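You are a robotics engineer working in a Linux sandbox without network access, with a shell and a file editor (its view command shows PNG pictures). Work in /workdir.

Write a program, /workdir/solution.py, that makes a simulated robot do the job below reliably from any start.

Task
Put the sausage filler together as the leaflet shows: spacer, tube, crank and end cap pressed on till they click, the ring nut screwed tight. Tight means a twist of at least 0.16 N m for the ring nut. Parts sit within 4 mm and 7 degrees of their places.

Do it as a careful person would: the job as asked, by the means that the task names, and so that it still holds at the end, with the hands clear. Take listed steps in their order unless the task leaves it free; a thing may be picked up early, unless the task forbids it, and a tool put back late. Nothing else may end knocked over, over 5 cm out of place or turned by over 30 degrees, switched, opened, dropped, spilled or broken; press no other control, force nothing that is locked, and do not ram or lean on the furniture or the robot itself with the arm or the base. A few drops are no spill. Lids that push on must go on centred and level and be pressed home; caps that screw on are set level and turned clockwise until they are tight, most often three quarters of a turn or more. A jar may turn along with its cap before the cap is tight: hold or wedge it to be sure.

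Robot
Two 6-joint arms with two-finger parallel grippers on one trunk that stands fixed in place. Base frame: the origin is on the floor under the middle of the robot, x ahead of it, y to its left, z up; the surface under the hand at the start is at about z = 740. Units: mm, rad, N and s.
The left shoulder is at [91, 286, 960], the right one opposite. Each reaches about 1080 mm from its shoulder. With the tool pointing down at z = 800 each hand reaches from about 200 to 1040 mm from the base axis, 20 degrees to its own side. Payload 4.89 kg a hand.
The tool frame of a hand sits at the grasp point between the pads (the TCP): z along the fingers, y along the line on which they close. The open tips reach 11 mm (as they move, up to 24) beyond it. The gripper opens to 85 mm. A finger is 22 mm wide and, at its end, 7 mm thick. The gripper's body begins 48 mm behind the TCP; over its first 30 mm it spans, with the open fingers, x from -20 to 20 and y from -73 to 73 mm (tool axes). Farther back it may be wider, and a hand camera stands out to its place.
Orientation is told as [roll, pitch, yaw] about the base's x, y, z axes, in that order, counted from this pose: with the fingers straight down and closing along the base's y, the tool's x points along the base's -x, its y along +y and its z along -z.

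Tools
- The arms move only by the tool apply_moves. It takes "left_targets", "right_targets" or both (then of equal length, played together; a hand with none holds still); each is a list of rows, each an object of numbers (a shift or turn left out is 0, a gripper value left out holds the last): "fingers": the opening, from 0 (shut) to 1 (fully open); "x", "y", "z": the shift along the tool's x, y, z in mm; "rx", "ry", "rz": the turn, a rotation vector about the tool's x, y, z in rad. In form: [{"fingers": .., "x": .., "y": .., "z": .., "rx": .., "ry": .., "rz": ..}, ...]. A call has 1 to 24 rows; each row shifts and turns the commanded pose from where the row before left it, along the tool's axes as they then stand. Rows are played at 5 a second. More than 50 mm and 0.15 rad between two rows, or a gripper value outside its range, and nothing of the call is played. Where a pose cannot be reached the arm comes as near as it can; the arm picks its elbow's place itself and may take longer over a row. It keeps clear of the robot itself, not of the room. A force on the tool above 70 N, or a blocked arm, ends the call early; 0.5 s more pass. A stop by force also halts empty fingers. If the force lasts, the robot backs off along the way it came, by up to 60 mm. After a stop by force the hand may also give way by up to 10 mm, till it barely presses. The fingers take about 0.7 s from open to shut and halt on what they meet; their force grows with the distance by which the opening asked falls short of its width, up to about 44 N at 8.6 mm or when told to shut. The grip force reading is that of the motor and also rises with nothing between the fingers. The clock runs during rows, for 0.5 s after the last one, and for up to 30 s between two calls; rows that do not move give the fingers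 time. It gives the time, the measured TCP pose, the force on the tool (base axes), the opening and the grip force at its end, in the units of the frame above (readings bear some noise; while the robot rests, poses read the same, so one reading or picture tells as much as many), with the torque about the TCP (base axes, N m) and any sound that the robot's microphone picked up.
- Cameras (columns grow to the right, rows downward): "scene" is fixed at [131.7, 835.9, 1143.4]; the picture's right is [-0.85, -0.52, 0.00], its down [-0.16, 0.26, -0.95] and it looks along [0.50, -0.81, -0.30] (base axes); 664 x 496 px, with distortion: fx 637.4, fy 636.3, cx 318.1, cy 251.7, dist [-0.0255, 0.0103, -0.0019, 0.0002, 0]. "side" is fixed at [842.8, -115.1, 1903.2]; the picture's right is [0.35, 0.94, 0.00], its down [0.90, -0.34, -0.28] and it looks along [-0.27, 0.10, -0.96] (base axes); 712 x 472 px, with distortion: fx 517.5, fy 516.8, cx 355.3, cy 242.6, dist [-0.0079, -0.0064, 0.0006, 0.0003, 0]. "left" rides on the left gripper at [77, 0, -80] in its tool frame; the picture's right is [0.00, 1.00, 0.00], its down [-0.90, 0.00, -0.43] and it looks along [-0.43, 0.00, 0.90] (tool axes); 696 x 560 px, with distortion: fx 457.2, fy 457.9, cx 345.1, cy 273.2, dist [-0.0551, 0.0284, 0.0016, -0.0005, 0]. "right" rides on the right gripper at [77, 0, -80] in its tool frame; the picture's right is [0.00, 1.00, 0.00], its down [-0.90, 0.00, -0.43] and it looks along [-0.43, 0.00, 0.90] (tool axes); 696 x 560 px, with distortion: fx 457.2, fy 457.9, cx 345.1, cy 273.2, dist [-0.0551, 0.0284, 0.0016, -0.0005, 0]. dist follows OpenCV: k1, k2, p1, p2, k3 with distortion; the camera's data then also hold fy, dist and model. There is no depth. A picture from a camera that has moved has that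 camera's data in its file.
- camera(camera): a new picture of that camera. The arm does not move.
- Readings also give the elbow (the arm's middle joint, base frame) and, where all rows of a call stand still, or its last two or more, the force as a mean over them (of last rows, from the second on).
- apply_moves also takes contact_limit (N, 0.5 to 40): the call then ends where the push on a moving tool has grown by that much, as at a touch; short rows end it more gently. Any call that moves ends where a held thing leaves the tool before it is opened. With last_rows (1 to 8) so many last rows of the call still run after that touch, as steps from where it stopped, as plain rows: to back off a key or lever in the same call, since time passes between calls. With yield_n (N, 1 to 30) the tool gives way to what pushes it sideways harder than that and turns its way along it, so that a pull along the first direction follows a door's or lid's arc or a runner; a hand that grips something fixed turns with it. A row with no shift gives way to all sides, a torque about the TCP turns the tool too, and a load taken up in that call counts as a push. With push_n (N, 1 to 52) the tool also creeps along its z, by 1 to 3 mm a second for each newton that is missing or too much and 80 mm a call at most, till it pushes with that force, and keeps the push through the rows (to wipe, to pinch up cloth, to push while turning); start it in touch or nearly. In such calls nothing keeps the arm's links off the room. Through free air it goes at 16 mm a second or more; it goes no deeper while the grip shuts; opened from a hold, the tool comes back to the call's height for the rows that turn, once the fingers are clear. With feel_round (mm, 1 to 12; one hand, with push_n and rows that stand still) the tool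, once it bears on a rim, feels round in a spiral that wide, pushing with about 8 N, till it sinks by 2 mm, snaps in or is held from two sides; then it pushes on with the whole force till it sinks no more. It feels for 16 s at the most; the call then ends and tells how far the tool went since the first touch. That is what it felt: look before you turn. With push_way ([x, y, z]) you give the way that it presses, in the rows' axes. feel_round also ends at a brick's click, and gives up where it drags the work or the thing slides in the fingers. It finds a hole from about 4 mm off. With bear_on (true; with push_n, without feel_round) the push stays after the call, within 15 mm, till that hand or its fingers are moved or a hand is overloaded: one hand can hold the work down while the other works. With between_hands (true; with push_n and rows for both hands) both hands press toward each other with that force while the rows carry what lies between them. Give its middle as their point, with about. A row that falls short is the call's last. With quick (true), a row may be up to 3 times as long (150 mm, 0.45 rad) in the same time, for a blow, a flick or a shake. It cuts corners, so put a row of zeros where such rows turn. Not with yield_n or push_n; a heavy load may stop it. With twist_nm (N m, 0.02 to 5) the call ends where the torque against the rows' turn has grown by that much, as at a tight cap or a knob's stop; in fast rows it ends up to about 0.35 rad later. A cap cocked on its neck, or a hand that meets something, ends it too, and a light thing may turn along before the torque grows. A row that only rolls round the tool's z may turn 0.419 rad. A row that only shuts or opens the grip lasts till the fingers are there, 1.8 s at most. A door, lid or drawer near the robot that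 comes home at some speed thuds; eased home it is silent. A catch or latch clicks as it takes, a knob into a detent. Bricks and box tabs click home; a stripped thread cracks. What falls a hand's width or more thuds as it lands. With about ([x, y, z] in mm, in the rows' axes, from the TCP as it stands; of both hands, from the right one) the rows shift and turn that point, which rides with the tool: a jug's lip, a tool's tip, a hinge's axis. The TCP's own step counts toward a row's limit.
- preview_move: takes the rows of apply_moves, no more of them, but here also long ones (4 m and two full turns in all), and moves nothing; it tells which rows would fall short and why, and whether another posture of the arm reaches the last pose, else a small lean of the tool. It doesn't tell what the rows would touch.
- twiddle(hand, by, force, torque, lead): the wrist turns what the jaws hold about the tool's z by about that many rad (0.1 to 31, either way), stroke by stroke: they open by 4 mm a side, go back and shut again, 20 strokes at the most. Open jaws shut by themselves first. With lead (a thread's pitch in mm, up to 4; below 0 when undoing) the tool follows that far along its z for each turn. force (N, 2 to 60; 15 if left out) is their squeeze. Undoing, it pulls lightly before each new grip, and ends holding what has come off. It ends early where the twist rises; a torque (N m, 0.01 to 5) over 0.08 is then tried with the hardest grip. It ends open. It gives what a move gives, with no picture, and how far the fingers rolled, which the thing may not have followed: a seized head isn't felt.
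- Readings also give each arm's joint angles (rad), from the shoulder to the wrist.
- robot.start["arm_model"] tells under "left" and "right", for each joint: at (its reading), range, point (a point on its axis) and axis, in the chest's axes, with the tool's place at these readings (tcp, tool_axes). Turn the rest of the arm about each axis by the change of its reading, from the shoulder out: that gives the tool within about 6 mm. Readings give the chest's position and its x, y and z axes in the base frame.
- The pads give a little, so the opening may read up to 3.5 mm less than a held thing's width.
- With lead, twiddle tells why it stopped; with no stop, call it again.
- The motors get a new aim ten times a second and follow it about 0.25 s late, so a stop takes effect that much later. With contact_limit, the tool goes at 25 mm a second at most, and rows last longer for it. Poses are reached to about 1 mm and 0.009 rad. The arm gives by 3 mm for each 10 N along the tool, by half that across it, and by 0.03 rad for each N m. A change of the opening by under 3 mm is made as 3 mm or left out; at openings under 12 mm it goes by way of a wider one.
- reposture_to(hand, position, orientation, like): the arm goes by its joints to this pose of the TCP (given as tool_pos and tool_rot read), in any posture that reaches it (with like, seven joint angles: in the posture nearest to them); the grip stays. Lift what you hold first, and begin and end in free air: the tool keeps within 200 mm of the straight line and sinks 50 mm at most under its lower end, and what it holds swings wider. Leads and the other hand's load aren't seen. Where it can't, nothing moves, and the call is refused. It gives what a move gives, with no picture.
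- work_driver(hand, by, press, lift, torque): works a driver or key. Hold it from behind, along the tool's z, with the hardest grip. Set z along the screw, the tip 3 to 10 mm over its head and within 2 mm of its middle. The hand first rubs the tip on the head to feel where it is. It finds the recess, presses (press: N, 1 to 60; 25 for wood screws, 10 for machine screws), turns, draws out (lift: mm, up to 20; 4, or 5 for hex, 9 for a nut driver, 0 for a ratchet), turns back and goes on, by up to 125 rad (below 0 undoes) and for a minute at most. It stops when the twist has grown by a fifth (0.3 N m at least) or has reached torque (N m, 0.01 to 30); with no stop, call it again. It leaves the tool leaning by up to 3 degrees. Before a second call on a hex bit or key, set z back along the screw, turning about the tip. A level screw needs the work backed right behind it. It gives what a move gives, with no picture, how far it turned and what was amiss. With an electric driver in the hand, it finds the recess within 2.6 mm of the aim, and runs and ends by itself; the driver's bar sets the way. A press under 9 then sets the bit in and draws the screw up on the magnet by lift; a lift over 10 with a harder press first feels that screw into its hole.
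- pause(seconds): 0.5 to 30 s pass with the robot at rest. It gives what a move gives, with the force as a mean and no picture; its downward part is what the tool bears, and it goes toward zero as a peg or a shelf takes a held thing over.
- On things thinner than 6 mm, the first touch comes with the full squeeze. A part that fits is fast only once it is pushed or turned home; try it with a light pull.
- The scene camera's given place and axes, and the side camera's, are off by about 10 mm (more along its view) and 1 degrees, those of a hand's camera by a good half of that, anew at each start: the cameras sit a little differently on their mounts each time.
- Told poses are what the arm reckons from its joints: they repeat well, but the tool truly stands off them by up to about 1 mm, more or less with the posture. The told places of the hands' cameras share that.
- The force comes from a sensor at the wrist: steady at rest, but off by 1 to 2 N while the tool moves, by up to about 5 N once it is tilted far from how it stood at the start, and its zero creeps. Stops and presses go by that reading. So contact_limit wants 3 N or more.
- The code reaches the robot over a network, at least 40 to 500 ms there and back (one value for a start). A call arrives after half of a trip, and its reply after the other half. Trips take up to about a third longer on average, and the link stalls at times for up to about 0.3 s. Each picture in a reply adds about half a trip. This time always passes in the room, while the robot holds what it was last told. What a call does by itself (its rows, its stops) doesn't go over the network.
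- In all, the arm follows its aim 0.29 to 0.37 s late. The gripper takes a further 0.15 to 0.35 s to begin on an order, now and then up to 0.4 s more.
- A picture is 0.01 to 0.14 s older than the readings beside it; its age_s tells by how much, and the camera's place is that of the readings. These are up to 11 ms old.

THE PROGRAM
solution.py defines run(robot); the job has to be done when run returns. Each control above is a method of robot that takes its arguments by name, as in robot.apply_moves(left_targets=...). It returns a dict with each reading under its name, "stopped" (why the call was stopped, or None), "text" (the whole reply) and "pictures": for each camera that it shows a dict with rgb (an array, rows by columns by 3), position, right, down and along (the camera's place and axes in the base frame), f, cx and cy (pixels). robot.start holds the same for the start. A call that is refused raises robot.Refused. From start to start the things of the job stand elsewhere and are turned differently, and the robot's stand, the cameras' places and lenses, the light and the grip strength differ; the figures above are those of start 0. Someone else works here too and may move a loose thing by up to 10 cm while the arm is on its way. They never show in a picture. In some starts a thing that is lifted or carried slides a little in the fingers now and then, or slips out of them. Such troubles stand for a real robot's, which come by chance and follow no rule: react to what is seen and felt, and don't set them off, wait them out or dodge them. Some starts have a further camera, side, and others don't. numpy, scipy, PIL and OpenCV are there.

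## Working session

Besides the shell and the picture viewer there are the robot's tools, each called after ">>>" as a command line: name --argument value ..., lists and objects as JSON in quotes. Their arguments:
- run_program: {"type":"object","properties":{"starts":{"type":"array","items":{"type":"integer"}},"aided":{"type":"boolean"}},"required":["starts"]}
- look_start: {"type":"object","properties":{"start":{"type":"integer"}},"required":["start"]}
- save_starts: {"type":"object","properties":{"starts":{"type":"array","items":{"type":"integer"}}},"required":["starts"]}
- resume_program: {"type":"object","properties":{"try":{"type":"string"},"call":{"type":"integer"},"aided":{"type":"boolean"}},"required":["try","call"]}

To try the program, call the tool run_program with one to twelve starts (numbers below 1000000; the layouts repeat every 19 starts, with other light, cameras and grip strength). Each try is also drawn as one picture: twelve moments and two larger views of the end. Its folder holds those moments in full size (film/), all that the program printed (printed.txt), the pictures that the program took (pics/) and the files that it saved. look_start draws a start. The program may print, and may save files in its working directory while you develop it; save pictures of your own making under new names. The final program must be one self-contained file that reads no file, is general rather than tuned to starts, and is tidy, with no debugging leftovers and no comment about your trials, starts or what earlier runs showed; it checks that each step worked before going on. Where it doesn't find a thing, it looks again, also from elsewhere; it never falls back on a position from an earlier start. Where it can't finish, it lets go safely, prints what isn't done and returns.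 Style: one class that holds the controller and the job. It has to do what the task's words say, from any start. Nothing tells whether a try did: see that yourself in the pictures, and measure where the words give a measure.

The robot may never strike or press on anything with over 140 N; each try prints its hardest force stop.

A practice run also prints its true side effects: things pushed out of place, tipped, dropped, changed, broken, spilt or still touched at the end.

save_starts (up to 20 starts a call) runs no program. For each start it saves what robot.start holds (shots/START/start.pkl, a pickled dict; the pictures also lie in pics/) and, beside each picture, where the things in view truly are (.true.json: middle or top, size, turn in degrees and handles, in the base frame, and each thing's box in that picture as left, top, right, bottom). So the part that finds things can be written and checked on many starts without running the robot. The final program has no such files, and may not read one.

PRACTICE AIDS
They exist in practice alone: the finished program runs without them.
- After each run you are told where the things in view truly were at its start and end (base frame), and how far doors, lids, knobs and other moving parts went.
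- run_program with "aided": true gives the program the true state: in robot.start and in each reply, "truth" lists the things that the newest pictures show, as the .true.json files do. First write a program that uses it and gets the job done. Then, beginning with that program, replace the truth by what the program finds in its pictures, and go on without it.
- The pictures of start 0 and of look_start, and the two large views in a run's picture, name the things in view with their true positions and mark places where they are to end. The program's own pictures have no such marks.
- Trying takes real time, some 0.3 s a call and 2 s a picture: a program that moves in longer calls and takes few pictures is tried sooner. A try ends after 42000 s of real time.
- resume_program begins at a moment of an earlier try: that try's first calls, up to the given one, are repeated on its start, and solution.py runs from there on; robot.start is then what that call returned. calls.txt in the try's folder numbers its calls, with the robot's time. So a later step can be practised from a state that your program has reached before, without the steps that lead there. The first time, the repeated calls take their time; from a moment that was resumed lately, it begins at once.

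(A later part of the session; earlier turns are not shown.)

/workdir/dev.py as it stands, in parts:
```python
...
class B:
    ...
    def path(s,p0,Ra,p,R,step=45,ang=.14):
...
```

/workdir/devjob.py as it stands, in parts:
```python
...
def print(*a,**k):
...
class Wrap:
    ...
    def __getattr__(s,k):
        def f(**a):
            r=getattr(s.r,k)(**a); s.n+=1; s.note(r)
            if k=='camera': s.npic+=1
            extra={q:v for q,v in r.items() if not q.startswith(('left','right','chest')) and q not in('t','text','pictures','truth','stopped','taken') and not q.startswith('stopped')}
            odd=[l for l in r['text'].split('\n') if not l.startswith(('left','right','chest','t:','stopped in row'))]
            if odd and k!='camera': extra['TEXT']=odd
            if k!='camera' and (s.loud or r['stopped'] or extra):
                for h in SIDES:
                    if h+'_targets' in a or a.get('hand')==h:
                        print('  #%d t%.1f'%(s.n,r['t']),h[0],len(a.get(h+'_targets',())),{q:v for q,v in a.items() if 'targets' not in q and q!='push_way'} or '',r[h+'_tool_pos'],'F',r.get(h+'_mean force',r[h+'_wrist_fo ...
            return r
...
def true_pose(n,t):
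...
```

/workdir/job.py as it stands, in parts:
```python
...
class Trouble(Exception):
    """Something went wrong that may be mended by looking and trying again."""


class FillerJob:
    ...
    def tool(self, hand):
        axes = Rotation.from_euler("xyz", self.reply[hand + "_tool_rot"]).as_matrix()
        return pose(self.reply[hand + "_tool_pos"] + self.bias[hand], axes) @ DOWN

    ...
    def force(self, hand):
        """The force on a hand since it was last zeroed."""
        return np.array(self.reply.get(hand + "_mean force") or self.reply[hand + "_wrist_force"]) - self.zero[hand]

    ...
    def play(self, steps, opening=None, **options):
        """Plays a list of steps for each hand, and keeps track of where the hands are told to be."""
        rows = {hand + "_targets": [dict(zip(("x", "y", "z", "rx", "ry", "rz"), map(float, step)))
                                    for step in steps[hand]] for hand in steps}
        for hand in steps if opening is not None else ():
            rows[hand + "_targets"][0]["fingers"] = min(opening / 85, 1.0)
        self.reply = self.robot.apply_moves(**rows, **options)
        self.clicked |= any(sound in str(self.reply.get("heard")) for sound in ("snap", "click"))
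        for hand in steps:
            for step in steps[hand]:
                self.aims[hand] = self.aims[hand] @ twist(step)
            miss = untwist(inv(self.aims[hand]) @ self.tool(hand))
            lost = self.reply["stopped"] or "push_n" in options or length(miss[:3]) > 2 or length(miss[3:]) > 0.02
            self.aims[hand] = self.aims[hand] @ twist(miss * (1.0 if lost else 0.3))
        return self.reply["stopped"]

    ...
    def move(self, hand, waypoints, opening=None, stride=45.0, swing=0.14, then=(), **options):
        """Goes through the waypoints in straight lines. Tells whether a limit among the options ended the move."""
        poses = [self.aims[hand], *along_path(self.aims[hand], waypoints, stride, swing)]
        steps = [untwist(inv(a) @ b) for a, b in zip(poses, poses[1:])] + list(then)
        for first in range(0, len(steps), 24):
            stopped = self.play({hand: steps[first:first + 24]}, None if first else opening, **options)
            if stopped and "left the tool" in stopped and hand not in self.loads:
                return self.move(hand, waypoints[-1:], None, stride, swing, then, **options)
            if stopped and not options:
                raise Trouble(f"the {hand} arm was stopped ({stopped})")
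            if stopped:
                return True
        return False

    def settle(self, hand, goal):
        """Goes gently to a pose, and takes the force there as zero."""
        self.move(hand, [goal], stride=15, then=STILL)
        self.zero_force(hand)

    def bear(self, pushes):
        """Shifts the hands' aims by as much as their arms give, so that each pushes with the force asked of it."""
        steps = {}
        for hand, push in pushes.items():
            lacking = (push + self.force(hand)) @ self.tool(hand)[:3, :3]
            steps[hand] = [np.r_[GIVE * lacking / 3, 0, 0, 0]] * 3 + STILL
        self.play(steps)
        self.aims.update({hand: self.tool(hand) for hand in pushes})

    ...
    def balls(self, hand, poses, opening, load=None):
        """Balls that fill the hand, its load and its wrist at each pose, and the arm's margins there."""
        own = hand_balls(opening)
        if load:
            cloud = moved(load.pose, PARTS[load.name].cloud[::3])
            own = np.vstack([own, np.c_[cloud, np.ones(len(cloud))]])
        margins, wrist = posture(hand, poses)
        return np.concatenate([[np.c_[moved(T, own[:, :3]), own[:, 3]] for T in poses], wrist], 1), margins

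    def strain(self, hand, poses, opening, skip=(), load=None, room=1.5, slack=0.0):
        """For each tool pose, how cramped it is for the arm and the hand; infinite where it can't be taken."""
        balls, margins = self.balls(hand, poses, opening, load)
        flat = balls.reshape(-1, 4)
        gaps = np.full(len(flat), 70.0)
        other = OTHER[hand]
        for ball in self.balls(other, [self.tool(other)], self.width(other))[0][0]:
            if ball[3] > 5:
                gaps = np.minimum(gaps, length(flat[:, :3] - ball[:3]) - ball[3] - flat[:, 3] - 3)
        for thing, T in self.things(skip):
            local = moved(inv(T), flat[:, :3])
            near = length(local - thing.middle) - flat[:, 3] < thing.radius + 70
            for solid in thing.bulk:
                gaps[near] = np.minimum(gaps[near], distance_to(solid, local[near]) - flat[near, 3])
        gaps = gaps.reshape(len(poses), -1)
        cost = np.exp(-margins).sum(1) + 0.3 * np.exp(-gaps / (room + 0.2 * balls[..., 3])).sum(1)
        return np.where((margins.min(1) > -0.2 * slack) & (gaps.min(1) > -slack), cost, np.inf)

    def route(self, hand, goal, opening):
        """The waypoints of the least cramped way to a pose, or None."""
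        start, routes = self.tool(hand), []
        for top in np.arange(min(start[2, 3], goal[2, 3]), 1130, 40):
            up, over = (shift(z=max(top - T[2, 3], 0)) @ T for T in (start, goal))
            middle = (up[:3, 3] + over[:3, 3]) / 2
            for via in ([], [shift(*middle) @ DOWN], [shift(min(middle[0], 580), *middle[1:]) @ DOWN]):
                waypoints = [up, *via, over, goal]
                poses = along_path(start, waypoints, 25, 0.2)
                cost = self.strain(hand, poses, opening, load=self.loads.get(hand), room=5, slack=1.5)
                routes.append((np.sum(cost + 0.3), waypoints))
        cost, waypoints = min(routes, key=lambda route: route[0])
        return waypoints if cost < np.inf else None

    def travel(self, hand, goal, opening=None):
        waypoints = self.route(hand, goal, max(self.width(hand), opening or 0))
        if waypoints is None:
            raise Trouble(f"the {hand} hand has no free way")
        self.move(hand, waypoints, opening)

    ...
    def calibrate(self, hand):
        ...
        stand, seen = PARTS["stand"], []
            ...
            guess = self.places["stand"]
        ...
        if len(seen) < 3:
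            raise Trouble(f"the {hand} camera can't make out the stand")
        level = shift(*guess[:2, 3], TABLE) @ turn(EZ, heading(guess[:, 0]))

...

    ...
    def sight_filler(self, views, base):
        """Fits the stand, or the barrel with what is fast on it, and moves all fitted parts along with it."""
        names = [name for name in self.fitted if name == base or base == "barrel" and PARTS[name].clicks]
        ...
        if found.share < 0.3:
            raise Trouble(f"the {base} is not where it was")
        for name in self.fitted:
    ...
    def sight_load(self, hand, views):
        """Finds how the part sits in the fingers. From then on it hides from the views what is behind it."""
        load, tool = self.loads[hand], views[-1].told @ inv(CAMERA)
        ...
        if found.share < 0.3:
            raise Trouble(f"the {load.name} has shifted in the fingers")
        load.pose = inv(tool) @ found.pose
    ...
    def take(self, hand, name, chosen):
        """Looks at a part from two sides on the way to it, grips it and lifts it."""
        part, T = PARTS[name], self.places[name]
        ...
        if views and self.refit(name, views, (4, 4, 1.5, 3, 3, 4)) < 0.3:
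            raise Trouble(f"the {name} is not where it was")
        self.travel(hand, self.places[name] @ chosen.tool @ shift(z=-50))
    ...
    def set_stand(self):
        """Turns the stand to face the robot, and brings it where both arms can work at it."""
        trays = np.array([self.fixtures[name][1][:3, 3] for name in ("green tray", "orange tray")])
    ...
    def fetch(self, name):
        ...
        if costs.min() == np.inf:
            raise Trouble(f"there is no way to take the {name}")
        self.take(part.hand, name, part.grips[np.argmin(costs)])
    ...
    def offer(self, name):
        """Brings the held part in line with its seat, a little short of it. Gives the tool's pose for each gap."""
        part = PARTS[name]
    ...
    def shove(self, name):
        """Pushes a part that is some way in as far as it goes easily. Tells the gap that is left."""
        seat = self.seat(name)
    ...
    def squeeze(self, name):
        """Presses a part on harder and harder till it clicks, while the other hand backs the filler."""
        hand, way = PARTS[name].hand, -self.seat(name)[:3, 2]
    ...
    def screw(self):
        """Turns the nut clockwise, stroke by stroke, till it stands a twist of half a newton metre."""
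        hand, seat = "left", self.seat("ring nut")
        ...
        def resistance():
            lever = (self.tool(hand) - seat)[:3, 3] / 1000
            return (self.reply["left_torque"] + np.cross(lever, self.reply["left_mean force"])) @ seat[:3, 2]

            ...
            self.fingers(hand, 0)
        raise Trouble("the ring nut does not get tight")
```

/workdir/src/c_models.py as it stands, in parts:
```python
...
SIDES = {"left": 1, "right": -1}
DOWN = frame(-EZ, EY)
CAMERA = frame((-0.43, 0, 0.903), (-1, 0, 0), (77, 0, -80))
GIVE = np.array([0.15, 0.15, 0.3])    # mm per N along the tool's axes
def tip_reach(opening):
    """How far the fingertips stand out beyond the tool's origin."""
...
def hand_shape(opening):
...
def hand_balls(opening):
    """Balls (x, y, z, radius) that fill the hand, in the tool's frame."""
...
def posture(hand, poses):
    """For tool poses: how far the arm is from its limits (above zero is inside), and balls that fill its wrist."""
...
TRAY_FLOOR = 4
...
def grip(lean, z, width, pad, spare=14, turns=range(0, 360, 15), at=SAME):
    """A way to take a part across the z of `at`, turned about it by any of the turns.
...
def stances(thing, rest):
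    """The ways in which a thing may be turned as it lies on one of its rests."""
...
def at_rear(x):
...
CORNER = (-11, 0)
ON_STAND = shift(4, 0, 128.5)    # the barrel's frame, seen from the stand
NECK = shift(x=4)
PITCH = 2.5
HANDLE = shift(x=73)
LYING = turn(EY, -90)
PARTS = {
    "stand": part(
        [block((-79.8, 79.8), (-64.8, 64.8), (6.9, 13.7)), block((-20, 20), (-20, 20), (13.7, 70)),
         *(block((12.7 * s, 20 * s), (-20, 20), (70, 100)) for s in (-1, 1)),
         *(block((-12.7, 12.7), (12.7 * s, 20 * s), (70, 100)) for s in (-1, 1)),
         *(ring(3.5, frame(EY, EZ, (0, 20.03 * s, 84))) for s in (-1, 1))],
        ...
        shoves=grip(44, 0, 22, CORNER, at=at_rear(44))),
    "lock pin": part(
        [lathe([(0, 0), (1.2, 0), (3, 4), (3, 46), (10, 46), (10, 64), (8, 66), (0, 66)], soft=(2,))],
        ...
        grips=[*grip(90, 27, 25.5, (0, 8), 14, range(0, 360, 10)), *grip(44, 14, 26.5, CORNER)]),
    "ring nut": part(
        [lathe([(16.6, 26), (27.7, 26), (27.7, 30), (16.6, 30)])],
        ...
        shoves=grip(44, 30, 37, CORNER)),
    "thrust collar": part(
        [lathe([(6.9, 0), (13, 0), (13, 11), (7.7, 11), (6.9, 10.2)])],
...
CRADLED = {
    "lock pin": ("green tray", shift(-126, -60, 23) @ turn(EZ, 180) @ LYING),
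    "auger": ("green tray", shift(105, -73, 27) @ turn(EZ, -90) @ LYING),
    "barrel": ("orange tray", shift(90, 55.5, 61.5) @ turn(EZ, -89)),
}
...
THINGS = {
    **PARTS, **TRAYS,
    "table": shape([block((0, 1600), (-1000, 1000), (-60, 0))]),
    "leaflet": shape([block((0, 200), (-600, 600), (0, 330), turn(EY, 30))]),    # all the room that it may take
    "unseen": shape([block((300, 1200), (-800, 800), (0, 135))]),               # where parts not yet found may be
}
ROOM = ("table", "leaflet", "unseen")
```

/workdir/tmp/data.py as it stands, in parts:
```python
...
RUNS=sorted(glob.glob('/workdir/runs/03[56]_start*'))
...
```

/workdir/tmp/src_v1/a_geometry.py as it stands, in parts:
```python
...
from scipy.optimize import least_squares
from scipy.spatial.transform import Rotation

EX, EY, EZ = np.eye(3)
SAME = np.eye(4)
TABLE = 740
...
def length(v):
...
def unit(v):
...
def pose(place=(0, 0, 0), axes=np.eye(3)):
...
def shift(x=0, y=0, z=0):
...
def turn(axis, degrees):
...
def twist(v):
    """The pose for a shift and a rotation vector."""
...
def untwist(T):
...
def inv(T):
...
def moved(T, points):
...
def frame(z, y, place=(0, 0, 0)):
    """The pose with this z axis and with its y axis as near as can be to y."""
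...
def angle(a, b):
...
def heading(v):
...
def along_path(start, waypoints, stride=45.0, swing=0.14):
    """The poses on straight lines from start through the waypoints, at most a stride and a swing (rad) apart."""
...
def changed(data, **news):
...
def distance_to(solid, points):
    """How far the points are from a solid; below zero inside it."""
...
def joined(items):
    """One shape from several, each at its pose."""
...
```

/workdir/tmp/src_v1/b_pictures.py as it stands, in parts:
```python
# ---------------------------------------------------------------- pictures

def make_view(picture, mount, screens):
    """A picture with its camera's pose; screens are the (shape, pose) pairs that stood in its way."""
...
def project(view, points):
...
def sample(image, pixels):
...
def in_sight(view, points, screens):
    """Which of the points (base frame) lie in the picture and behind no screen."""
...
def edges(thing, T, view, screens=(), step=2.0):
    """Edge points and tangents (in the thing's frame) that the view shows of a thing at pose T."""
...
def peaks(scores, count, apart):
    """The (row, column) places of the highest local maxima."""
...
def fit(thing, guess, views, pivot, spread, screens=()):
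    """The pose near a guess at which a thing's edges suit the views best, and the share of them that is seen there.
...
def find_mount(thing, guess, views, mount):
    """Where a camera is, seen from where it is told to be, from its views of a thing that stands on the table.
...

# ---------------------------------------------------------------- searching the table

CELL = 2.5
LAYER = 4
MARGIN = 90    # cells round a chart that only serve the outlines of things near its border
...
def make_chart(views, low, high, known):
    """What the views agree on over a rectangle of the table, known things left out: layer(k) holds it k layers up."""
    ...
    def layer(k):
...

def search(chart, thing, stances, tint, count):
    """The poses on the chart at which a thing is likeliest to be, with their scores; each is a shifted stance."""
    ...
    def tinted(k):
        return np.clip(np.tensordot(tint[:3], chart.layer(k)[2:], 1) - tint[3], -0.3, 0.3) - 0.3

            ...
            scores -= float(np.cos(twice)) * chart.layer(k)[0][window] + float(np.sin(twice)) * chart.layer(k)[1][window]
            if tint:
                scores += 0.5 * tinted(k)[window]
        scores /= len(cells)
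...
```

```bash
cd /workdir && python - <<'E'
s=open('/workdir/src/c_models.py').read()
s=s.replace("shift(-126, -60, 23) @ turn(EZ, 180) @ LYING","shift(-60, -60, 23) @ LYING").replace("shift(105, -73, 27)","shift(104.5, -73, 27)").replace("shift(90, 55.5, 61.5)","shift(90, 56, 61.5)")
open('/workdir/src/c_models.py','w').write(s)
E
cat > src/d_job.py <<'E'
# ---------------------------------------------------------------- the job

OTHER = {"left": "right", "right": "left"}
STILL = [np.zeros(6)] * 3
SEEN = 0.45    # the share of a thing's edges that must show for it to count as seen
NUDGES = ((0, 0), (1.3, 0), (-1.3, 0), (0, 1.3), (0, -1.3), (1.8, 1.8), (-1.8, 1.8), (-1.8, -1.8), (1.8, -1.8))


class Trouble(Exception):
    """Something went wrong that may be mended by looking and trying again."""


class FillerJob:
    def __init__(self, robot):
        self.robot = robot
        self.reply = robot.start
        self.places = {"table": shift(z=TABLE), "unseen": shift(z=TABLE), "leaflet": shift(830, 0, TABLE)}
        self.loads = {}                             # what each hand carries; such a part has no place
        self.fitted = []                            # the parts that are on the filler
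        self.astray = set()                         # the parts that have to be searched for again
        self.clicked = False
        self.surveys = 0
        self.zero = dict.fromkeys(SIDES, np.zeros(3))
        self.mounts = dict.fromkeys(SIDES, SAME)    # where each hand camera is, seen from where it is told to be
        self.lenses = {hand: make_view(robot.start["pictures"][hand], SAME, []) for hand in SIDES}
        self.aims = {hand: self.lenses[hand].told @ inv(CAMERA) for hand in SIDES}
        self.bias = {hand: self.aims[hand][:3, 3] - robot.start[hand + "_tool_pos"] for hand in SIDES}

    # ------------------------------------------------------------ moving

    def tool(self, hand):
        axes = Rotation.from_euler("xyz", self.reply[hand + "_tool_rot"]).as_matrix()
        return pose(self.reply[hand + "_tool_pos"] + self.bias[hand], axes) @ DOWN

    def width(self, hand):
        return self.reply[hand + "_gripper_width"]

    def force(self, hand):
        """The force on a hand since it was last zeroed."""
        return np.array(self.reply.get(hand + "_mean force") or self.reply[hand + "_wrist_force"]) - self.zero[hand]

    def play(self, steps, opening=None, **options):
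        """Plays a list of steps for each hand, and keeps track of where the hands are told to be."""
        rows = {hand + "_targets": [dict(zip(("x", "y", "z", "rx", "ry", "rz"), map(float, step)))
                                    for step in steps[hand]] for hand in steps}
        for hand in steps if opening is not None else ():
            rows[hand + "_targets"][0]["fingers"] = min(opening / 85, 1.0)
        self.reply = self.robot.apply_moves(**rows, **options)
        self.clicked |= any(sound in str(self.reply.get("heard")) for sound in ("snap", "click"))
        for hand in steps:
            for step in steps[hand]:
                self.aims[hand] = self.aims[hand] @ twist(step)
            miss = untwist(inv(self.aims[hand]) @ self.tool(hand))
            lost = self.reply["stopped"] or "push_n" in options or length(miss[:3]) > 2 or length(miss[3:]) > 0.02
            self.aims[hand] = self.aims[hand] @ twist(miss * (1.0 if lost else 0.3))
        for hand, load in list(self.loads.items()):
            if self.width(hand) < 0.4 * load.grip.width:
                del self.loads[hand]
                self.astray.add(load.name)
                raise Trouble(f"the {load.name} has slipped out of the fingers")
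        return self.reply["stopped"]

    def fingers(self, hand, opening):
        self.play({hand: STILL[:1]}, opening)

    def move(self, hand, waypoints, opening=None, stride=45.0, swing=0.14, then=(), **options):
        """Goes through the waypoints in straight lines. Tells whether a limit among the options ended the move."""
        poses = [self.aims[hand], *along_path(self.aims[hand], waypoints, stride, swing)]
        steps = [untwist(inv(a) @ b) for a, b in zip(poses, poses[1:])] + list(then)
        for first in range(0, len(steps), 24):
            stopped = self.play({hand: steps[first:first + 24]}, None if first else opening, **options)
            if stopped and "left the tool" in stopped:
                self.play({hand: STILL})
                here = min(range(len(poses)), key=lambda i: length(untwist(inv(poses[i]) @ self.tool(hand))))
                return self.move(hand, poses[here + 1:] or poses[-1:], None, stride, swing, then, **options)
            if stopped and not options:
                raise Trouble(f"the {hand} arm was stopped ({stopped})")
            if stopped:
                return True
        return False

    def settle(self, hand, goal):
        """Goes gently to a pose, and takes the force there as zero."""
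        self.move(hand, [goal], stride=15, then=STILL)
        self.zero[hand] = self.zero[hand] + self.force(hand)

    def feel(self, hand, step, stride=2.0, force=6):
        """Shifts the hand slowly by a step, or till it touches something. Tells whether it did."""
        return self.move(hand, [shift(*step) @ self.aims[hand]], stride=stride, contact_limit=force)

    def back_off(self, hand, step):
        self.move(hand, [shift(*step) @ self.tool(hand)], stride=15)

    def bear(self, pushes):
        """Shifts the hands' aims by as much as their arms give, so that each pushes with the force asked of it."""
        steps = {}
        for hand, push in pushes.items():
            lacking = (push + self.force(hand)) @ self.tool(hand)[:3, :3]
            steps[hand] = [np.r_[GIVE * lacking / 3, 0, 0, 0]] * 3 + STILL
        self.play(steps)
        self.aims.update({hand: self.tool(hand) for hand in pushes})

    def relax(self, *hands):
        for _ in range(4):
            if max(length(self.force(hand)) for hand in hands) < 3:
                break
            self.bear(dict.fromkeys(hands, np.zeros(3)))

    # ------------------------------------------------------------ keeping clear

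    def things(self, *skip):
        return [(THINGS[name], T) for name, T in self.places.items() if name not in skip]

    def balls(self, hand, poses, opening, load=None):
        """Balls that fill the hand, its load and its wrist at each pose, and the arm's margins there."""
        own = hand_balls(opening)
        if load:
            cloud = moved(load.pose, PARTS[load.name].cloud[::3])
            own = np.vstack([own, np.c_[cloud, np.ones(len(cloud))]])
        margins, wrist = posture(hand, poses)
        return np.concatenate([[np.c_[moved(T, own[:, :3]), own[:, 3]] for T in poses], wrist], 1), margins

    def strain(self, hand, poses, opening, skip=(), load=None, room=1.5, slack=0.0):
        """For each tool pose, how cramped it is for the arm and the hand; infinite where it can't be taken."""
        balls, margins = self.balls(hand, poses, opening, load)
        flat = balls.reshape(-1, 4)
        gaps = np.full(len(flat), 70.0)
        other = OTHER[hand]
        for ball in self.balls(other, [self.tool(other)], self.width(other))[0][0]:
            if ball[3] > 5:
                gaps = np.minimum(gaps, length(flat[:, :3] - ball[:3]) - ball[3] - flat[:, 3] - 3)
        for thing, T in self.things(*skip):
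            local = moved(inv(T), flat[:, :3])
            near = length(local - thing.middle) - flat[:, 3] < thing.radius + 70
            for solid in thing.bulk:
                gaps[near] = np.minimum(gaps[near], distance_to(solid, local[near]) - flat[near, 3])
        gaps = gaps.reshape(len(poses), -1)
        cost = np.exp(-margins).sum(1) + 0.3 * np.exp(-gaps / (room + 0.2 * balls[..., 3])).sum(1)
        return np.where((margins.min(1) > -0.2 * slack) & (gaps.min(1) > -slack), cost, np.inf)

    def route(self, hand, goal, opening):
        """The waypoints of the least cramped way to a pose, or None."""
        start, routes = self.tool(hand), []
        for top in np.arange(min(start[2, 3], goal[2, 3], 1120), 1130, 40):
            up, over = (shift(z=max(top - T[2, 3], 0)) @ T for T in (start, goal))
            middle = (up[:3, 3] + over[:3, 3]) / 2
            for via in ([], [shift(*middle) @ DOWN], [shift(min(middle[0], 580), *middle[1:]) @ DOWN]):
                waypoints = [up, *via, over, goal]
                poses = along_path(start, waypoints, 25, 0.2)
                cost = self.strain(hand, poses, opening, load=self.loads.get(hand), room=5, slack=1.5)
                routes.append((np.sum(cost + 0.3), waypoints))
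        cost, waypoints = min(routes, key=lambda route: route[0])
        return waypoints if cost < np.inf else None

    def travel(self, hand, goal, opening=None):
        waypoints = self.route(hand, goal, max(self.width(hand), opening or 0))
        if waypoints is None:
            raise Trouble(f"the {hand} hand has no free way")
        self.move(hand, waypoints, opening)

    def park(self, hand):
        goal = shift(500, 400 * SIDES[hand], 1020) @ DOWN
        if length(untwist(inv(goal) @ self.tool(hand))) < 3:
            return
        if self.route(hand, goal, self.width(hand)) is None:
            self.feel(hand, 50 * unit(EZ - self.tool(hand)[:3, 2]), 4.5, 15)
        self.travel(hand, goal)

    # ------------------------------------------------------------ looking

    def look(self, hand):
        picture = self.robot.camera(camera=hand)["pictures"][hand]
        screens = [(hand_shape(self.width(side)), self.tool(side)) for side in SIDES]
        return make_view(picture, self.mounts[hand], screens)

    def survey(self, hand):
        """Pictures of the hand's side of the table; no two surveys in a row are taken from the same places."""
        self.surveys += 1
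        aside = np.array([(0, 0, 0), (-40, 50, -30), (10, -50, -20)])[(self.surveys - 1) // 2 % 3]
        self.park(OTHER[hand])
        views = []
        for x, y in ((520, 420), (770, 420), (650, 300), (770, 170), (520, 170)):
            self.travel(hand, shift(*(aside + (x, y * SIDES[hand], 1090))) @ DOWN, None if hand in self.loads else 85)
            views.append(self.look(hand))
        return views

    def floor(self, place):
        """The height of the table or the tray under a place."""
        return TABLE + TRAY_FLOOR * any(np.all(np.abs(moved(inv(self.places[name]), place)[:2]) < (163, 133))
                                        for name in TRAYS if name in self.places)

    def rested(self, name, T):
        """The pose T, made exact if the thing is plainly on one of its rests."""
        thing = THINGS[name]
        middle = moved(T, thing.middle)
        rest = min(thing.rests, key=lambda rest: angle(rest[2, :3], T[2, :3]))
        floor = TABLE if name in TRAYS else self.floor(middle)
        exact = shift(*middle[:2], floor) @ turn(EZ, heading((T @ inv(rest))[:, 0])) @ rest
        rims = [(rim, self.places[tray]) for tray in TRAYS if tray in self.places and name not in TRAYS
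                for rim in TRAYS[tray].solids]
        propped = any(distance_to(rim, moved(inv(at) @ exact, thing.cloud)).min() < 0 for rim, at in rims)
        near = angle(rest[2, :3], T[2, :3]) < 6 and length(moved(exact, thing.middle) - middle) < 5
        return exact if near and not propped else T

    def fit_on_table(self, name, guess, views, spread):
        """Fits a thing to those three of the views that show it best."""
        thing, screens = THINGS[name], self.things(name, *ROOM)
        middle = moved(guess, thing.middle)
        views = sorted(views, key=lambda view: len(edges(thing, guess, view, screens, 6.0)[0])
                       / length(view.eye[:3, 3] - middle))[-3:]
        found = fit(thing, guess, views, shift(*middle), spread, screens)
        return changed(found, pose=self.rested(name, found.pose))

    def spot(self, name, hand, views):
        """The pose of a thing that the views show anywhere on the hand's side of the table, or None."""
        thing = THINGS[name]
        for view in views:
            view.eye = view.told @ self.mounts[hand]
        if name in CRADLED:
            tray, cradle = CRADLED[name]
            found = self.fit_on_table(name, self.places[tray] @ cradle, views, (2, 2, 1, 1, 1, 2))
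            if found.share > SEEN:
                return found.pose
        xs = (480, 1040) if name in TRAYS else self.bench()[0] + np.array([-195, 200])
        ys = sorted((-160 * SIDES[hand], 680 * SIDES[hand]))
        chart = make_chart(views, *zip(xs, ys), self.things(name, *ROOM, *self.fitted))
        tries = sorted((each for rest in thing.rests for each in search(chart, thing, stances(thing, rest), 3)),
                       key=lambda each: -each[1])
        spread = (4, 4, 4, 1, 1, 2) if thing.radius > 100 else (3, 3, 2.5, 4, 4, 5)
        fits = [self.fit_on_table(name, T if name in TRAYS else shift(z=self.floor(T[:3, 3]) - TABLE) @ T, views, spread)
                for T, score in tries[:5] if score >= tries[0][1] - 0.1]
        best = max(fits, key=lambda found: found.share)
        return best.pose if best.share > SEEN else None

    def find(self, name, known=None):
        """Finds a thing in the known surveys, or else in new ones."""
        first = THINGS[name].hand or "left"
        for hand in (first, first, OTHER[first])[:3 if name in PARTS else 2]:
            T = self.spot(name, hand, known[hand] if known else self.survey(hand))
            known = None
            if T is not None:
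                break
        else:
            raise Trouble(f"the {name} is nowhere to be seen")
        if name in self.fitted:
            before = self.places[name]
            self.shift_filler(T @ turn(EZ, 180 * (T[:, 0] @ before[:, 0] < 0)) @ inv(before))
        else:
            self.places[name] = T
        self.astray.discard(name)

    def bench(self):
        """The point on the table midway between the trays."""
        return np.mean([self.places[name][:3, 3] for name in TRAYS], 0)

    def calibrate(self, hand):
        """Finds how the hand's camera sits on its mount, and where the stand is and which way its label faces."""
        self.park(OTHER[hand])
        stand, views = PARTS["stand"], []
        for bearing, dip, distance in ((0, 60, 270), (60, 50, 260), (100, 70, 240), (0, 85, 230), (-60, 50, 260),
                                       (-100, 70, 240), (25, 42, 300), (-25, 72, 330), (45, 65, 260), (-45, 40, 280)):
            eye = shift(*self.places["stand"][:2, 3], TABLE + 50) @ turn(EZ, bearing) @ turn(EY, dip) @ frame(EX, EZ)
            goal = eye @ shift(z=-distance) @ inv(CAMERA)
            waypoints = len(views) < 6 and self.strain(hand, [goal], 85)[0] < 5 and self.route(hand, goal, 85)
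            if waypoints:
                self.move(hand, waypoints, 85)
                views.append(self.look(hand))
        mount, T, agreeing = find_mount(stand, self.places["stand"], views, self.mounts[hand])
        if agreeing < max(3, len(views) - 1):
            self.astray.add("stand")
            raise Trouble(f"the {hand} camera can't make out the stand")
        self.mounts[hand] = mount
        self.places["stand"] = max((T, T @ turn(EZ, 180)), key=lambda T: lettering(stand, T, LABEL, views))

    def take_stock(self):
        views = {hand: self.survey(hand) for hand in SIDES}
        for name in (*TRAYS, "stand"):
            self.find(name, views)
        self.places["leaflet"] = shift(max(self.places[name][0, 3] for name in TRAYS) + 205, 0, TABLE)
        for hand in ("right", "left"):
            self.calibrate(hand)
        for name in (*TRAYS, *CRADLED, "hopper", "spacer", "ring nut", "thrust collar", "end cap", "pusher", "tube",
                     "crank"):
            self.find(name, views)
        del self.places["unseen"]

    def peek(self, hand, like, name, point, aside=False):
        """Takes a close picture of a point of a part, with the tool turned like the given pose or well aside of it."""
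        swings = [(axis, degrees) for axis in (EX, EY, EX + EY, EX - EY) for degrees in (-50, -35, 35, 50)]
        load, opening = self.loads.get(hand), self.width(hand) if hand in self.loads else 85
        around = moved(self.places[name], PARTS[name].cloud)
        around = around[np.argsort(length(around - point))[:150:3]]
        screens = self.things(name, *ROOM)
        goals, costs = [], []
        for (axis, degrees), distance in itertools.product(swings if aside else [(EX, 0)], (180, 220, 270)):
            eye = pose(point, (like @ CAMERA)[:3, :3]) @ turn(axis, degrees) @ shift(z=-distance)
            goals.append(eye @ inv(CAMERA))
            blockers = [(PARTS[load.name], goals[-1] @ load.pose)] if load else []
            seen = in_sight(changed(self.lenses[hand], eye=eye), around, screens + blockers).mean()
            costs.append(3 * (1 - seen) + distance / 200 - abs(degrees) / 40 + 2 * max(eye[2, 2] + 0.5, 0))
        costs = costs + self.strain(hand, goals, opening, load=load, room=6)
        for i in np.argsort(costs)[:3]:
            waypoints = costs[i] < np.inf and self.route(hand, goals[i], opening)
            if waypoints:
                self.move(hand, waypoints, None if load else 85)
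                return [self.look(hand)]
        return []

    def sight_part(self, name, views):
        """Fits a part that lies about to close views of it."""
        found = self.fit_on_table(name, self.places[name], views, (3, 3, 1.5, 3, 3, 4))
        if found.least < SEEN - 0.1 or found.share < SEEN:
            self.astray.add(name)
            raise Trouble(f"the {name} is not where it was")
        self.places[name] = found.pose

    def shift_filler(self, change):
        for name in self.fitted:
            self.places[name] = change @ self.places[name]

    def sight_filler(self, views, base):
        """Fits the stand, or the barrel with what is fast on it, and moves all fitted parts along with it."""
        names = [name for name in self.fitted if name == base or base == "barrel" and PARTS[name].clicks]
        before = self.places[base]
        thing = joined([(PARTS[name], inv(before) @ self.places[name]) for name in names])
        found = fit(thing, before, views, before, (3, 3, 1, 0.5, 0.5, 2), self.things(*names, *ROOM))
        if found.share < SEEN:
            self.astray.add("stand")
            raise Trouble(f"the {base} is not where it was")
        self.shift_filler(found.pose @ inv(before))

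    def sight_load(self, hand, views):
        """Finds how the part sits in the fingers. From then on it hides from the views what is behind it."""
        load, tool = self.loads[hand], views[-1].told @ inv(CAMERA)
        part = PARTS[load.name]
        pivot = pose(moved(tool @ load.pose, load.grip.point), tool[:3, :3])
        rolls = range(-15, 16, 5) if load.name == "crank" else (0,)
        found = max((fit(part, tool @ load.pose @ turn(EZ, roll), views[-1:], pivot, (1, 0.7, 1, 1.5, 3, 1.5))
                     for roll in rolls), key=lambda result: result.share)
        if found.share < SEEN - 0.1:
            raise Trouble(f"the {load.name} has shifted in the fingers")
        load.pose = inv(tool) @ found.pose
        for view in views:
            view.screens.append((part, view.told @ inv(CAMERA) @ load.pose))

    # ------------------------------------------------------------ taking and leaving

    def grip_strains(self, hand, name, T, grips):
        """How cramped each of the grips is for a part at pose T, on the way in as well."""
        costs, places = np.zeros(len(grips)), self.places
        self.places = {**places, name: T}
        for opening in {g.opening for g in grips}:
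            some = [i for i, g in enumerate(grips) if g.opening == opening]
            poses = [T @ grips[i].tool @ shift(z=-back) for back in (0, 20, 70) for i in some]
            costs[some] = self.strain(hand, poses, opening).reshape(3, -1).sum(0)
        self.places = places
        return costs

    def take(self, hand, name, chosen):
        """Looks at a part from two sides on the way to it, grips it and lifts it."""
        T = self.places[name]
        views = self.peek(hand, T @ chosen.tool, name, moved(T, PARTS[name].middle), aside=True)
        if views:
            self.sight_part(name, views)
        self.travel(hand, self.places[name] @ chosen.tool @ shift(z=-50), 85)
        self.sight_part(name, [*views, self.look(hand)])
        goal = self.places[name] @ chosen.tool
        self.move(hand, [goal @ shift(z=-40)], chosen.opening, then=STILL)
        touched = self.move(hand, [goal], stride=4.5, contact_limit=7)
        if not touched:
            self.fingers(hand, 0)
        if touched or abs(self.width(hand) - chosen.width) > min(4.5, 0.7 * chosen.width):
            self.fingers(hand, chosen.opening)
            self.move(hand, [goal @ shift(z=-50)], stride=15)
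            self.astray.add(name)
            raise Trouble(f"the fingers did not get round the {name}")
        self.loads[hand] = Data(name=name, grip=chosen, pose=inv(chosen.tool))
        del self.places[name]
        self.move(hand, [shift(z=12 if name == "stand" else 45) @ goal], stride=12)

    def release(self, hand):
        load = self.loads.pop(hand)
        self.places[load.name] = self.tool(hand) @ load.pose
        self.fingers(hand, load.grip.opening)
        self.move(hand, [self.tool(hand) @ shift(z=-45)], stride=20)

    def set_down(self, hand, T):
        """Carries the load to a pose on the table or a tray, and leaves it there."""
        name, goal = self.loads[hand].name, T @ inv(self.loads[hand].pose)
        self.travel(hand, shift(z=12 if name == "stand" else 30) @ goal)
        self.settle(hand, shift(z=9) @ goal)
        self.feel(hand, -16 * EZ, 1.5, 4)
        self.release(hand)
        self.places[name] = T

    def free_spots(self, hand, name):
        """A few places on the hand's side that are far from all other things."""
        xs, ys = self.bench()[0] + np.arange(-140, 141, 20), SIDES[hand] * np.arange(120, 561, 20)
        grid = np.stack(np.meshgrid(xs, ys, indexing="ij"), -1)
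        taken = np.vstack([moved(T, thing.cloud)[:, :2] for thing, T in self.things(name, *ROOM)])
        room = np.minimum(cKDTree(taken).query(grid)[0], 100) - 0.05 * length(grid - (650, 300 * SIDES[hand]))
        return [grid[i, j] for i, j in peaks(room, 4, 2)]

    def fetch_strains(self, name, T):
        part = PARTS[name]
        costs = self.grip_strains(part.hand, name, T, part.grips)
        return costs + self.grip_strains(part.hand, name, self.seat(name), part.grips) if part.period else costs

    def lay_anew(self, name):
        """Lays a part down on a free spot, in such a way that it can be taken as it has to be."""
        part, plans = PARTS[name], []
        now = self.grip_strains(part.hand, name, self.places[name], part.handles)
        handles = [part.handles[i] for i in np.argsort(now)[:6]]
        for spot, rest, yaw in itertools.product(self.free_spots(part.hand, name), part.rests, range(0, 360, 30)):
            T = shift(*spot, self.floor((*spot, 0))) @ turn(EZ, yaw) @ rest
            costs = np.sort(now)[:6] + self.grip_strains(part.hand, name, shift(z=1) @ T, handles)
            if costs.min() < np.inf:
                plans.append((costs.min() + self.fetch_strains(name, T).min(), handles[np.argmin(costs)], T))
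        cost, handle, T = min(plans, key=lambda plan: plan[0], default=(np.inf, None, None))
        if cost == np.inf:
            raise Trouble(f"there is no way to take the {name}")
        self.take(part.hand, name, handle)
        self.set_down(part.hand, T)

    def fetch(self, name):
        if self.fetch_strains(name, self.places[name]).min() == np.inf:
            self.lay_anew(name)
        self.take(PARTS[name].hand, name, PARTS[name].grips[np.argmin(self.fetch_strains(name, self.places[name]))])

    # ------------------------------------------------------------ putting on

    def seat(self, name):
        if name in ("barrel", "lock pin"):
            return self.places["stand"] @ ON_STAND @ PARTS[name].seat
        return self.places["barrel"] @ PARTS[name].seat

    def way(self, name):
        return -self.seat(name)[:3, 2]

    def gap(self, name):
        """How far a part is from its seat."""
        hand = PARTS[name].hand
        T = self.places[name] if name in self.places else self.tool(hand) @ self.loads[hand].pose
        return (inv(self.seat(name)) @ T)[2, 3]

    def offer(self, name):
        """Brings the held part in line with its seat, a little short of it."""
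        part = PARTS[name]
        hand, load = part.hand, self.loads[part.hand]

        def tool_at(gap, roll):
            return self.seat(name) @ turn(EZ, roll) @ shift(z=gap) @ inv(load.pose)

        rolls = (0,) if part.period else range(0, 360, 10)
        costs = sum(self.strain(hand, [tool_at(gap, roll) for roll in rolls], load.grip.width, slack=2)
                    for gap in (part.stop + 3, part.entry + 30))
        roll = rolls[np.argmin(costs)]
        base = "stand" if name in ("barrel", "lock pin") else "barrel"
        mouth = moved(self.seat(name), (0, 0, part.entry if name == "auger" else min(part.entry, 25)))
        views = [view for aside in (True, False) for view in self.peek(hand, tool_at(0, roll), base, mouth, aside)]
        if not views:
            raise Trouble(f"the {hand} hand has no free way to the {base}")
        self.sight_load(hand, views)
        self.sight_filler(views, base)
        self.travel(hand, tool_at(part.entry + 20, roll))
        self.settle(hand, tool_at(part.entry + 5, roll))

    def slide(self, name):
        """Slides the held part on with a light push, and feels round for the opening wherever it catches."""
        part, way, caught = PARTS[name], self.way(name), np.inf
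        while True:
            self.feel(part.hand, (self.gap(name) - (part.stop or -4)) * way)
            gap = self.gap(name)
            if gap < part.stop + (9 if name == "ring nut" else 3.5):
                return
            if gap < caught - 2:
                self.relax(part.hand)
                caught, centre, nudges = gap, self.tool(part.hand), list(NUDGES)
            if not nudges:
                self.back_off(part.hand, (gap - part.entry - 20) * way)
                raise Trouble(f"the {name} does not go on")
            self.move(part.hand, [shift(*(self.seat(name)[:3, :3] @ (*nudges.pop(0), 2.5))) @ centre], stride=2)

    def touch(self, hand, name, depth):
        """Pushes lightly on the face of a part with the fingertips, till it stands firm. Tells how far it went."""
        pads, T = PARTS[name].shoves, self.places[name]
        way = T[:3, :3] @ pads[0].way

        def tool_at(pad, far):
            return shift(*(far * way)) @ T @ pad.tool

        costs = sum(self.strain(hand, [tool_at(pad, far) for pad in pads], pads[0].width, [name], slack=2)
                    for far in (-12, depth))
        pad = pads[np.argmin(costs)]
        self.travel(hand, tool_at(pad, -15) @ shift(z=-40))
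        self.fingers(hand, pad.width)
        self.move(hand, [tool_at(pad, -15)])
        self.settle(hand, tool_at(pad, -6))
        if not self.feel(hand, (depth + 14) * way):
            self.back_off(hand, -(depth + 25) * way)
            raise Trouble(f"the {name} is not there to be pushed")
        return (self.tool(hand) - tool_at(pad, 0))[:3, 3] @ way

    def shove(self, name):
        """Pushes a part that is some way in as far as it goes easily."""
        self.places[name] = self.seat(name) @ shift(z=self.gap(name))
        self.places[name] = self.places[name] @ shift(z=-self.touch(PARTS[name].hand, name, self.gap(name)))

    def squeeze(self, name):
        """Presses a part on harder and harder till it clicks, while the other hand backs the filler."""
        hand, way = PARTS[name].hand, self.way(name)
        self.touch(OTHER[hand], "barrel" if hand == "left" else "ring nut", 0)
        for push in (14, 22, 30, 37, 44, 50, 55, 58, 58):
            if not self.clicked:
                self.bear({hand: push * way, OTHER[hand]: -0.85 * push * way})
        self.relax(*SIDES)
        self.back_off(OTHER[hand], 25 * way)

    def press_crank(self):
        """Presses the crank on till it clicks. It clicks onto the auger, which has play along its axis: so the left
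        hand first draws the auger back by its tip, and holds it there by bearing down on it."""
        barrel, way = self.places["barrel"], self.way("crank")

        def over(x, z):
            return barrel @ frame(-EZ, EY, (x + 11, 0, z + tip_reach(0)))

        self.park("right")
        self.travel("left", over(84, 70))
        self.fingers("left", 13)
        self.settle("left", over(84, -6))
        self.feel("left", 20 * way, 1.5, 5)
        face = (inv(barrel) @ self.tool("left"))[0, 3] - 11
        self.settle("left", over(face + 1.5, -6))
        self.fingers("left", 0)
        self.feel("left", -6 * way, 1, 5)
        self.fingers("left", 16)
        self.move("left", [over(face + 5.5, 16)], stride=10)
        self.fingers("left", 0)
        self.settle("left", over(face + 5.5, 14))
        self.feel("left", -18 * EZ, 1.5)
        self.play({"left": STILL}, push_n=40, bear_on=True)
        low = (inv(barrel) @ self.tool("left"))[2, 3] - tip_reach(0)

        def behind(x):
            return barrel @ grip(20, 0, 17, CORNER, at=shift(z=low - 5.5) @ at_rear(x))[0].tool @ turn(EZ, 180)

        self.travel("right", behind(150))
        self.fingers("right", 17)
        self.settle("right", behind(100))
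        self.feel("right", 34 * way, 1.5, 5)
        for push in (14, 22, 29, 35, 41, 47, 53):
            if not self.clicked:
                self.bear({"right": push * way})
        self.relax("right")
        self.back_off("right", -90 * way)
        self.relax("left")
        self.back_off("left", 60 * EZ)

    def screw(self):
        """Turns the nut clockwise, stroke by stroke, till it stands a twist of half a newton metre."""
        hand, seat = "left", self.seat("ring nut")
        load, gap = self.loads[hand], self.gap("ring nut")
        top = heading(seat[2, :2]) - heading(-inv(load.pose)[:3, 2])

        def tool_at(roll, deeper=0.0):
            return seat @ turn(EZ, top + roll) @ shift(z=gap - deeper) @ inv(load.pose)

        def rolled():
            return (heading((inv(seat) @ self.tool(hand) @ load.pose)[:, 0]) - top + 180) % 360 - 180

        def resistance():
            lever = (self.tool(hand) - seat)[:3, 3] / 1000
            return (self.reply["left_torque"] + np.cross(lever, self.reply["left_mean force"])) @ seat[:3, 2]

        stiff, idle = False, 0.0
        for _ in range(16):
            first = rolled()
            for roll in first - np.arange(2, 28, 2) if stiff else ():
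                self.move(hand, [tool_at(roll)], then=STILL)
                if resistance() - idle > 0.5:
                    self.move(hand, [tool_at(roll + 6)], then=STILL)
                    return
            for last in (20, -20, -60):
                stroke = [tool_at(roll, 1 + PITCH * (first - roll) / 360) for roll in np.arange(rolled() - 4, last - 2, -4)]
                stiff = bool(stroke) and self.move(hand, stroke, twist_nm=0.5)
                if stiff:
                    break
            gap = max(gap - PITCH * (first - rolled()) / 360, 0)
            self.fingers(hand, load.grip.opening)
            self.move(hand, [tool_at(roll) for roll in np.linspace(rolled(), 60, 17)], then=STILL)
            idle = resistance()
            self.fingers(hand, 0)
        raise Trouble("the ring nut does not get tight")

    # ------------------------------------------------------------ the steps

    def set_stand(self):
        """Turns the stand to face the robot, and brings it where both arms can work at it."""
        ys = [self.places[name][1, 3] for name in TRAYS]
        goal = shift(self.bench()[0] - 85, np.clip(0, ys[1] + 250, ys[0] - 250), TABLE) @ turn(EZ, -90)
        grips = PARTS["stand"].grips
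        costs = {hand: sum(self.grip_strains(hand, "stand", T, grips) for T in (self.places["stand"], goal))
                 for hand in SIDES}
        hand = min(SIDES, key=lambda side: costs[side].min())
        if costs[hand].min() == np.inf:
            raise Trouble("there is no way to take the stand")
        self.park(OTHER[hand])
        self.take(hand, "stand", grips[np.argmin(costs[hand])])
        self.set_down(hand, goal)
        for side in (hand, OTHER[hand]):
            self.calibrate(side)
        self.fitted.append("stand")

    def put_on(self, name):
        part = PARTS[name]
        if name not in self.fitted:
            self.park(OTHER[part.hand])
            if part.hand not in self.loads:
                self.fetch(name)
            self.clicked = False
            self.offer(name)
            self.slide(name)
            if name == "tube":
                self.squeeze(name)
            if name == "ring nut":
                self.screw()
            self.release(part.hand)
            self.fitted.append(name)
        if name == "crank" and not self.clicked:
            self.press_crank()
        elif part.stop or part.clicks and not self.clicked:
            self.shove(name)
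            if part.clicks:
                self.squeeze(name)
            self.back_off(part.hand, -25 * self.way(name))
        if part.clicks and not self.clicked:
            raise Trouble(f"the {name} has not clicked")
        if part.stop and self.gap(name) > 3:
            raise Trouble(f"the {name} is not quite in")
        self.places[name] = self.seat(name)

    def persist(self, step, *arguments):
        """Tries a step up to four times, and searches anew for what has gone astray. Tells whether it worked."""
        for _ in range(4):
            try:
                for name in [name for name in PARTS if name in self.astray]:
                    self.find(name)
                step(*arguments)
                return True
            except (Trouble, self.robot.Refused) as trouble:
                print(f"Trouble: {trouble}.")
        return False

    def run(self):
        names = list(PARTS)
        done = self.persist(self.take_stock) and self.persist(self.set_stand)
        while done and len(names) > 1:
            names.pop(0)
            done = self.persist(self.put_on, names[0])
        for hand in SIDES:
            self.persist(self.park, hand)
        print("The filler is put together." if done else f"Not done: {', '.join(names)}.")


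def run(robot):
    FillerJob(robot).run()
E
python - <<'E'
s=open('/workdir/src/b_pictures.py').read()
s=s.replace("def search(chart, thing, stances, tint, count):","def search(chart, thing, stances, count):").replace("np.tensordot(tint[:3], chart.layer(k)[2:], 1) - tint[3]","np.tensordot(thing.tint[:3], chart.layer(k)[2:], 1) - thing.tint[3]").replace("            if tint:\n","            if thing.tint:\n")
s=s.replace('''

# ---------------------------------------------------------------- searching the table
''','''

def lettering(thing, T, line, views):
    """How much the brightness flickers along a line of points on a thing."""
    flicker = []
    for view in views:
        seen = in_sight(view, moved(T, line), [(thing, T)])
        green = np.log(sample(view.image, project(view, moved(T, line))[None])[0, :, 1] + 20)
        flicker += list(np.abs(np.diff(green))[seen[1:] & seen[:-1]])
    return np.sum(flicker) / (len(flicker) + 1)


# ---------------------------------------------------------------- searching the table
''')
open('/workdir/src/b_pictures.py','w').write(s)
s=open('/workdir/src/c_models.py').read()
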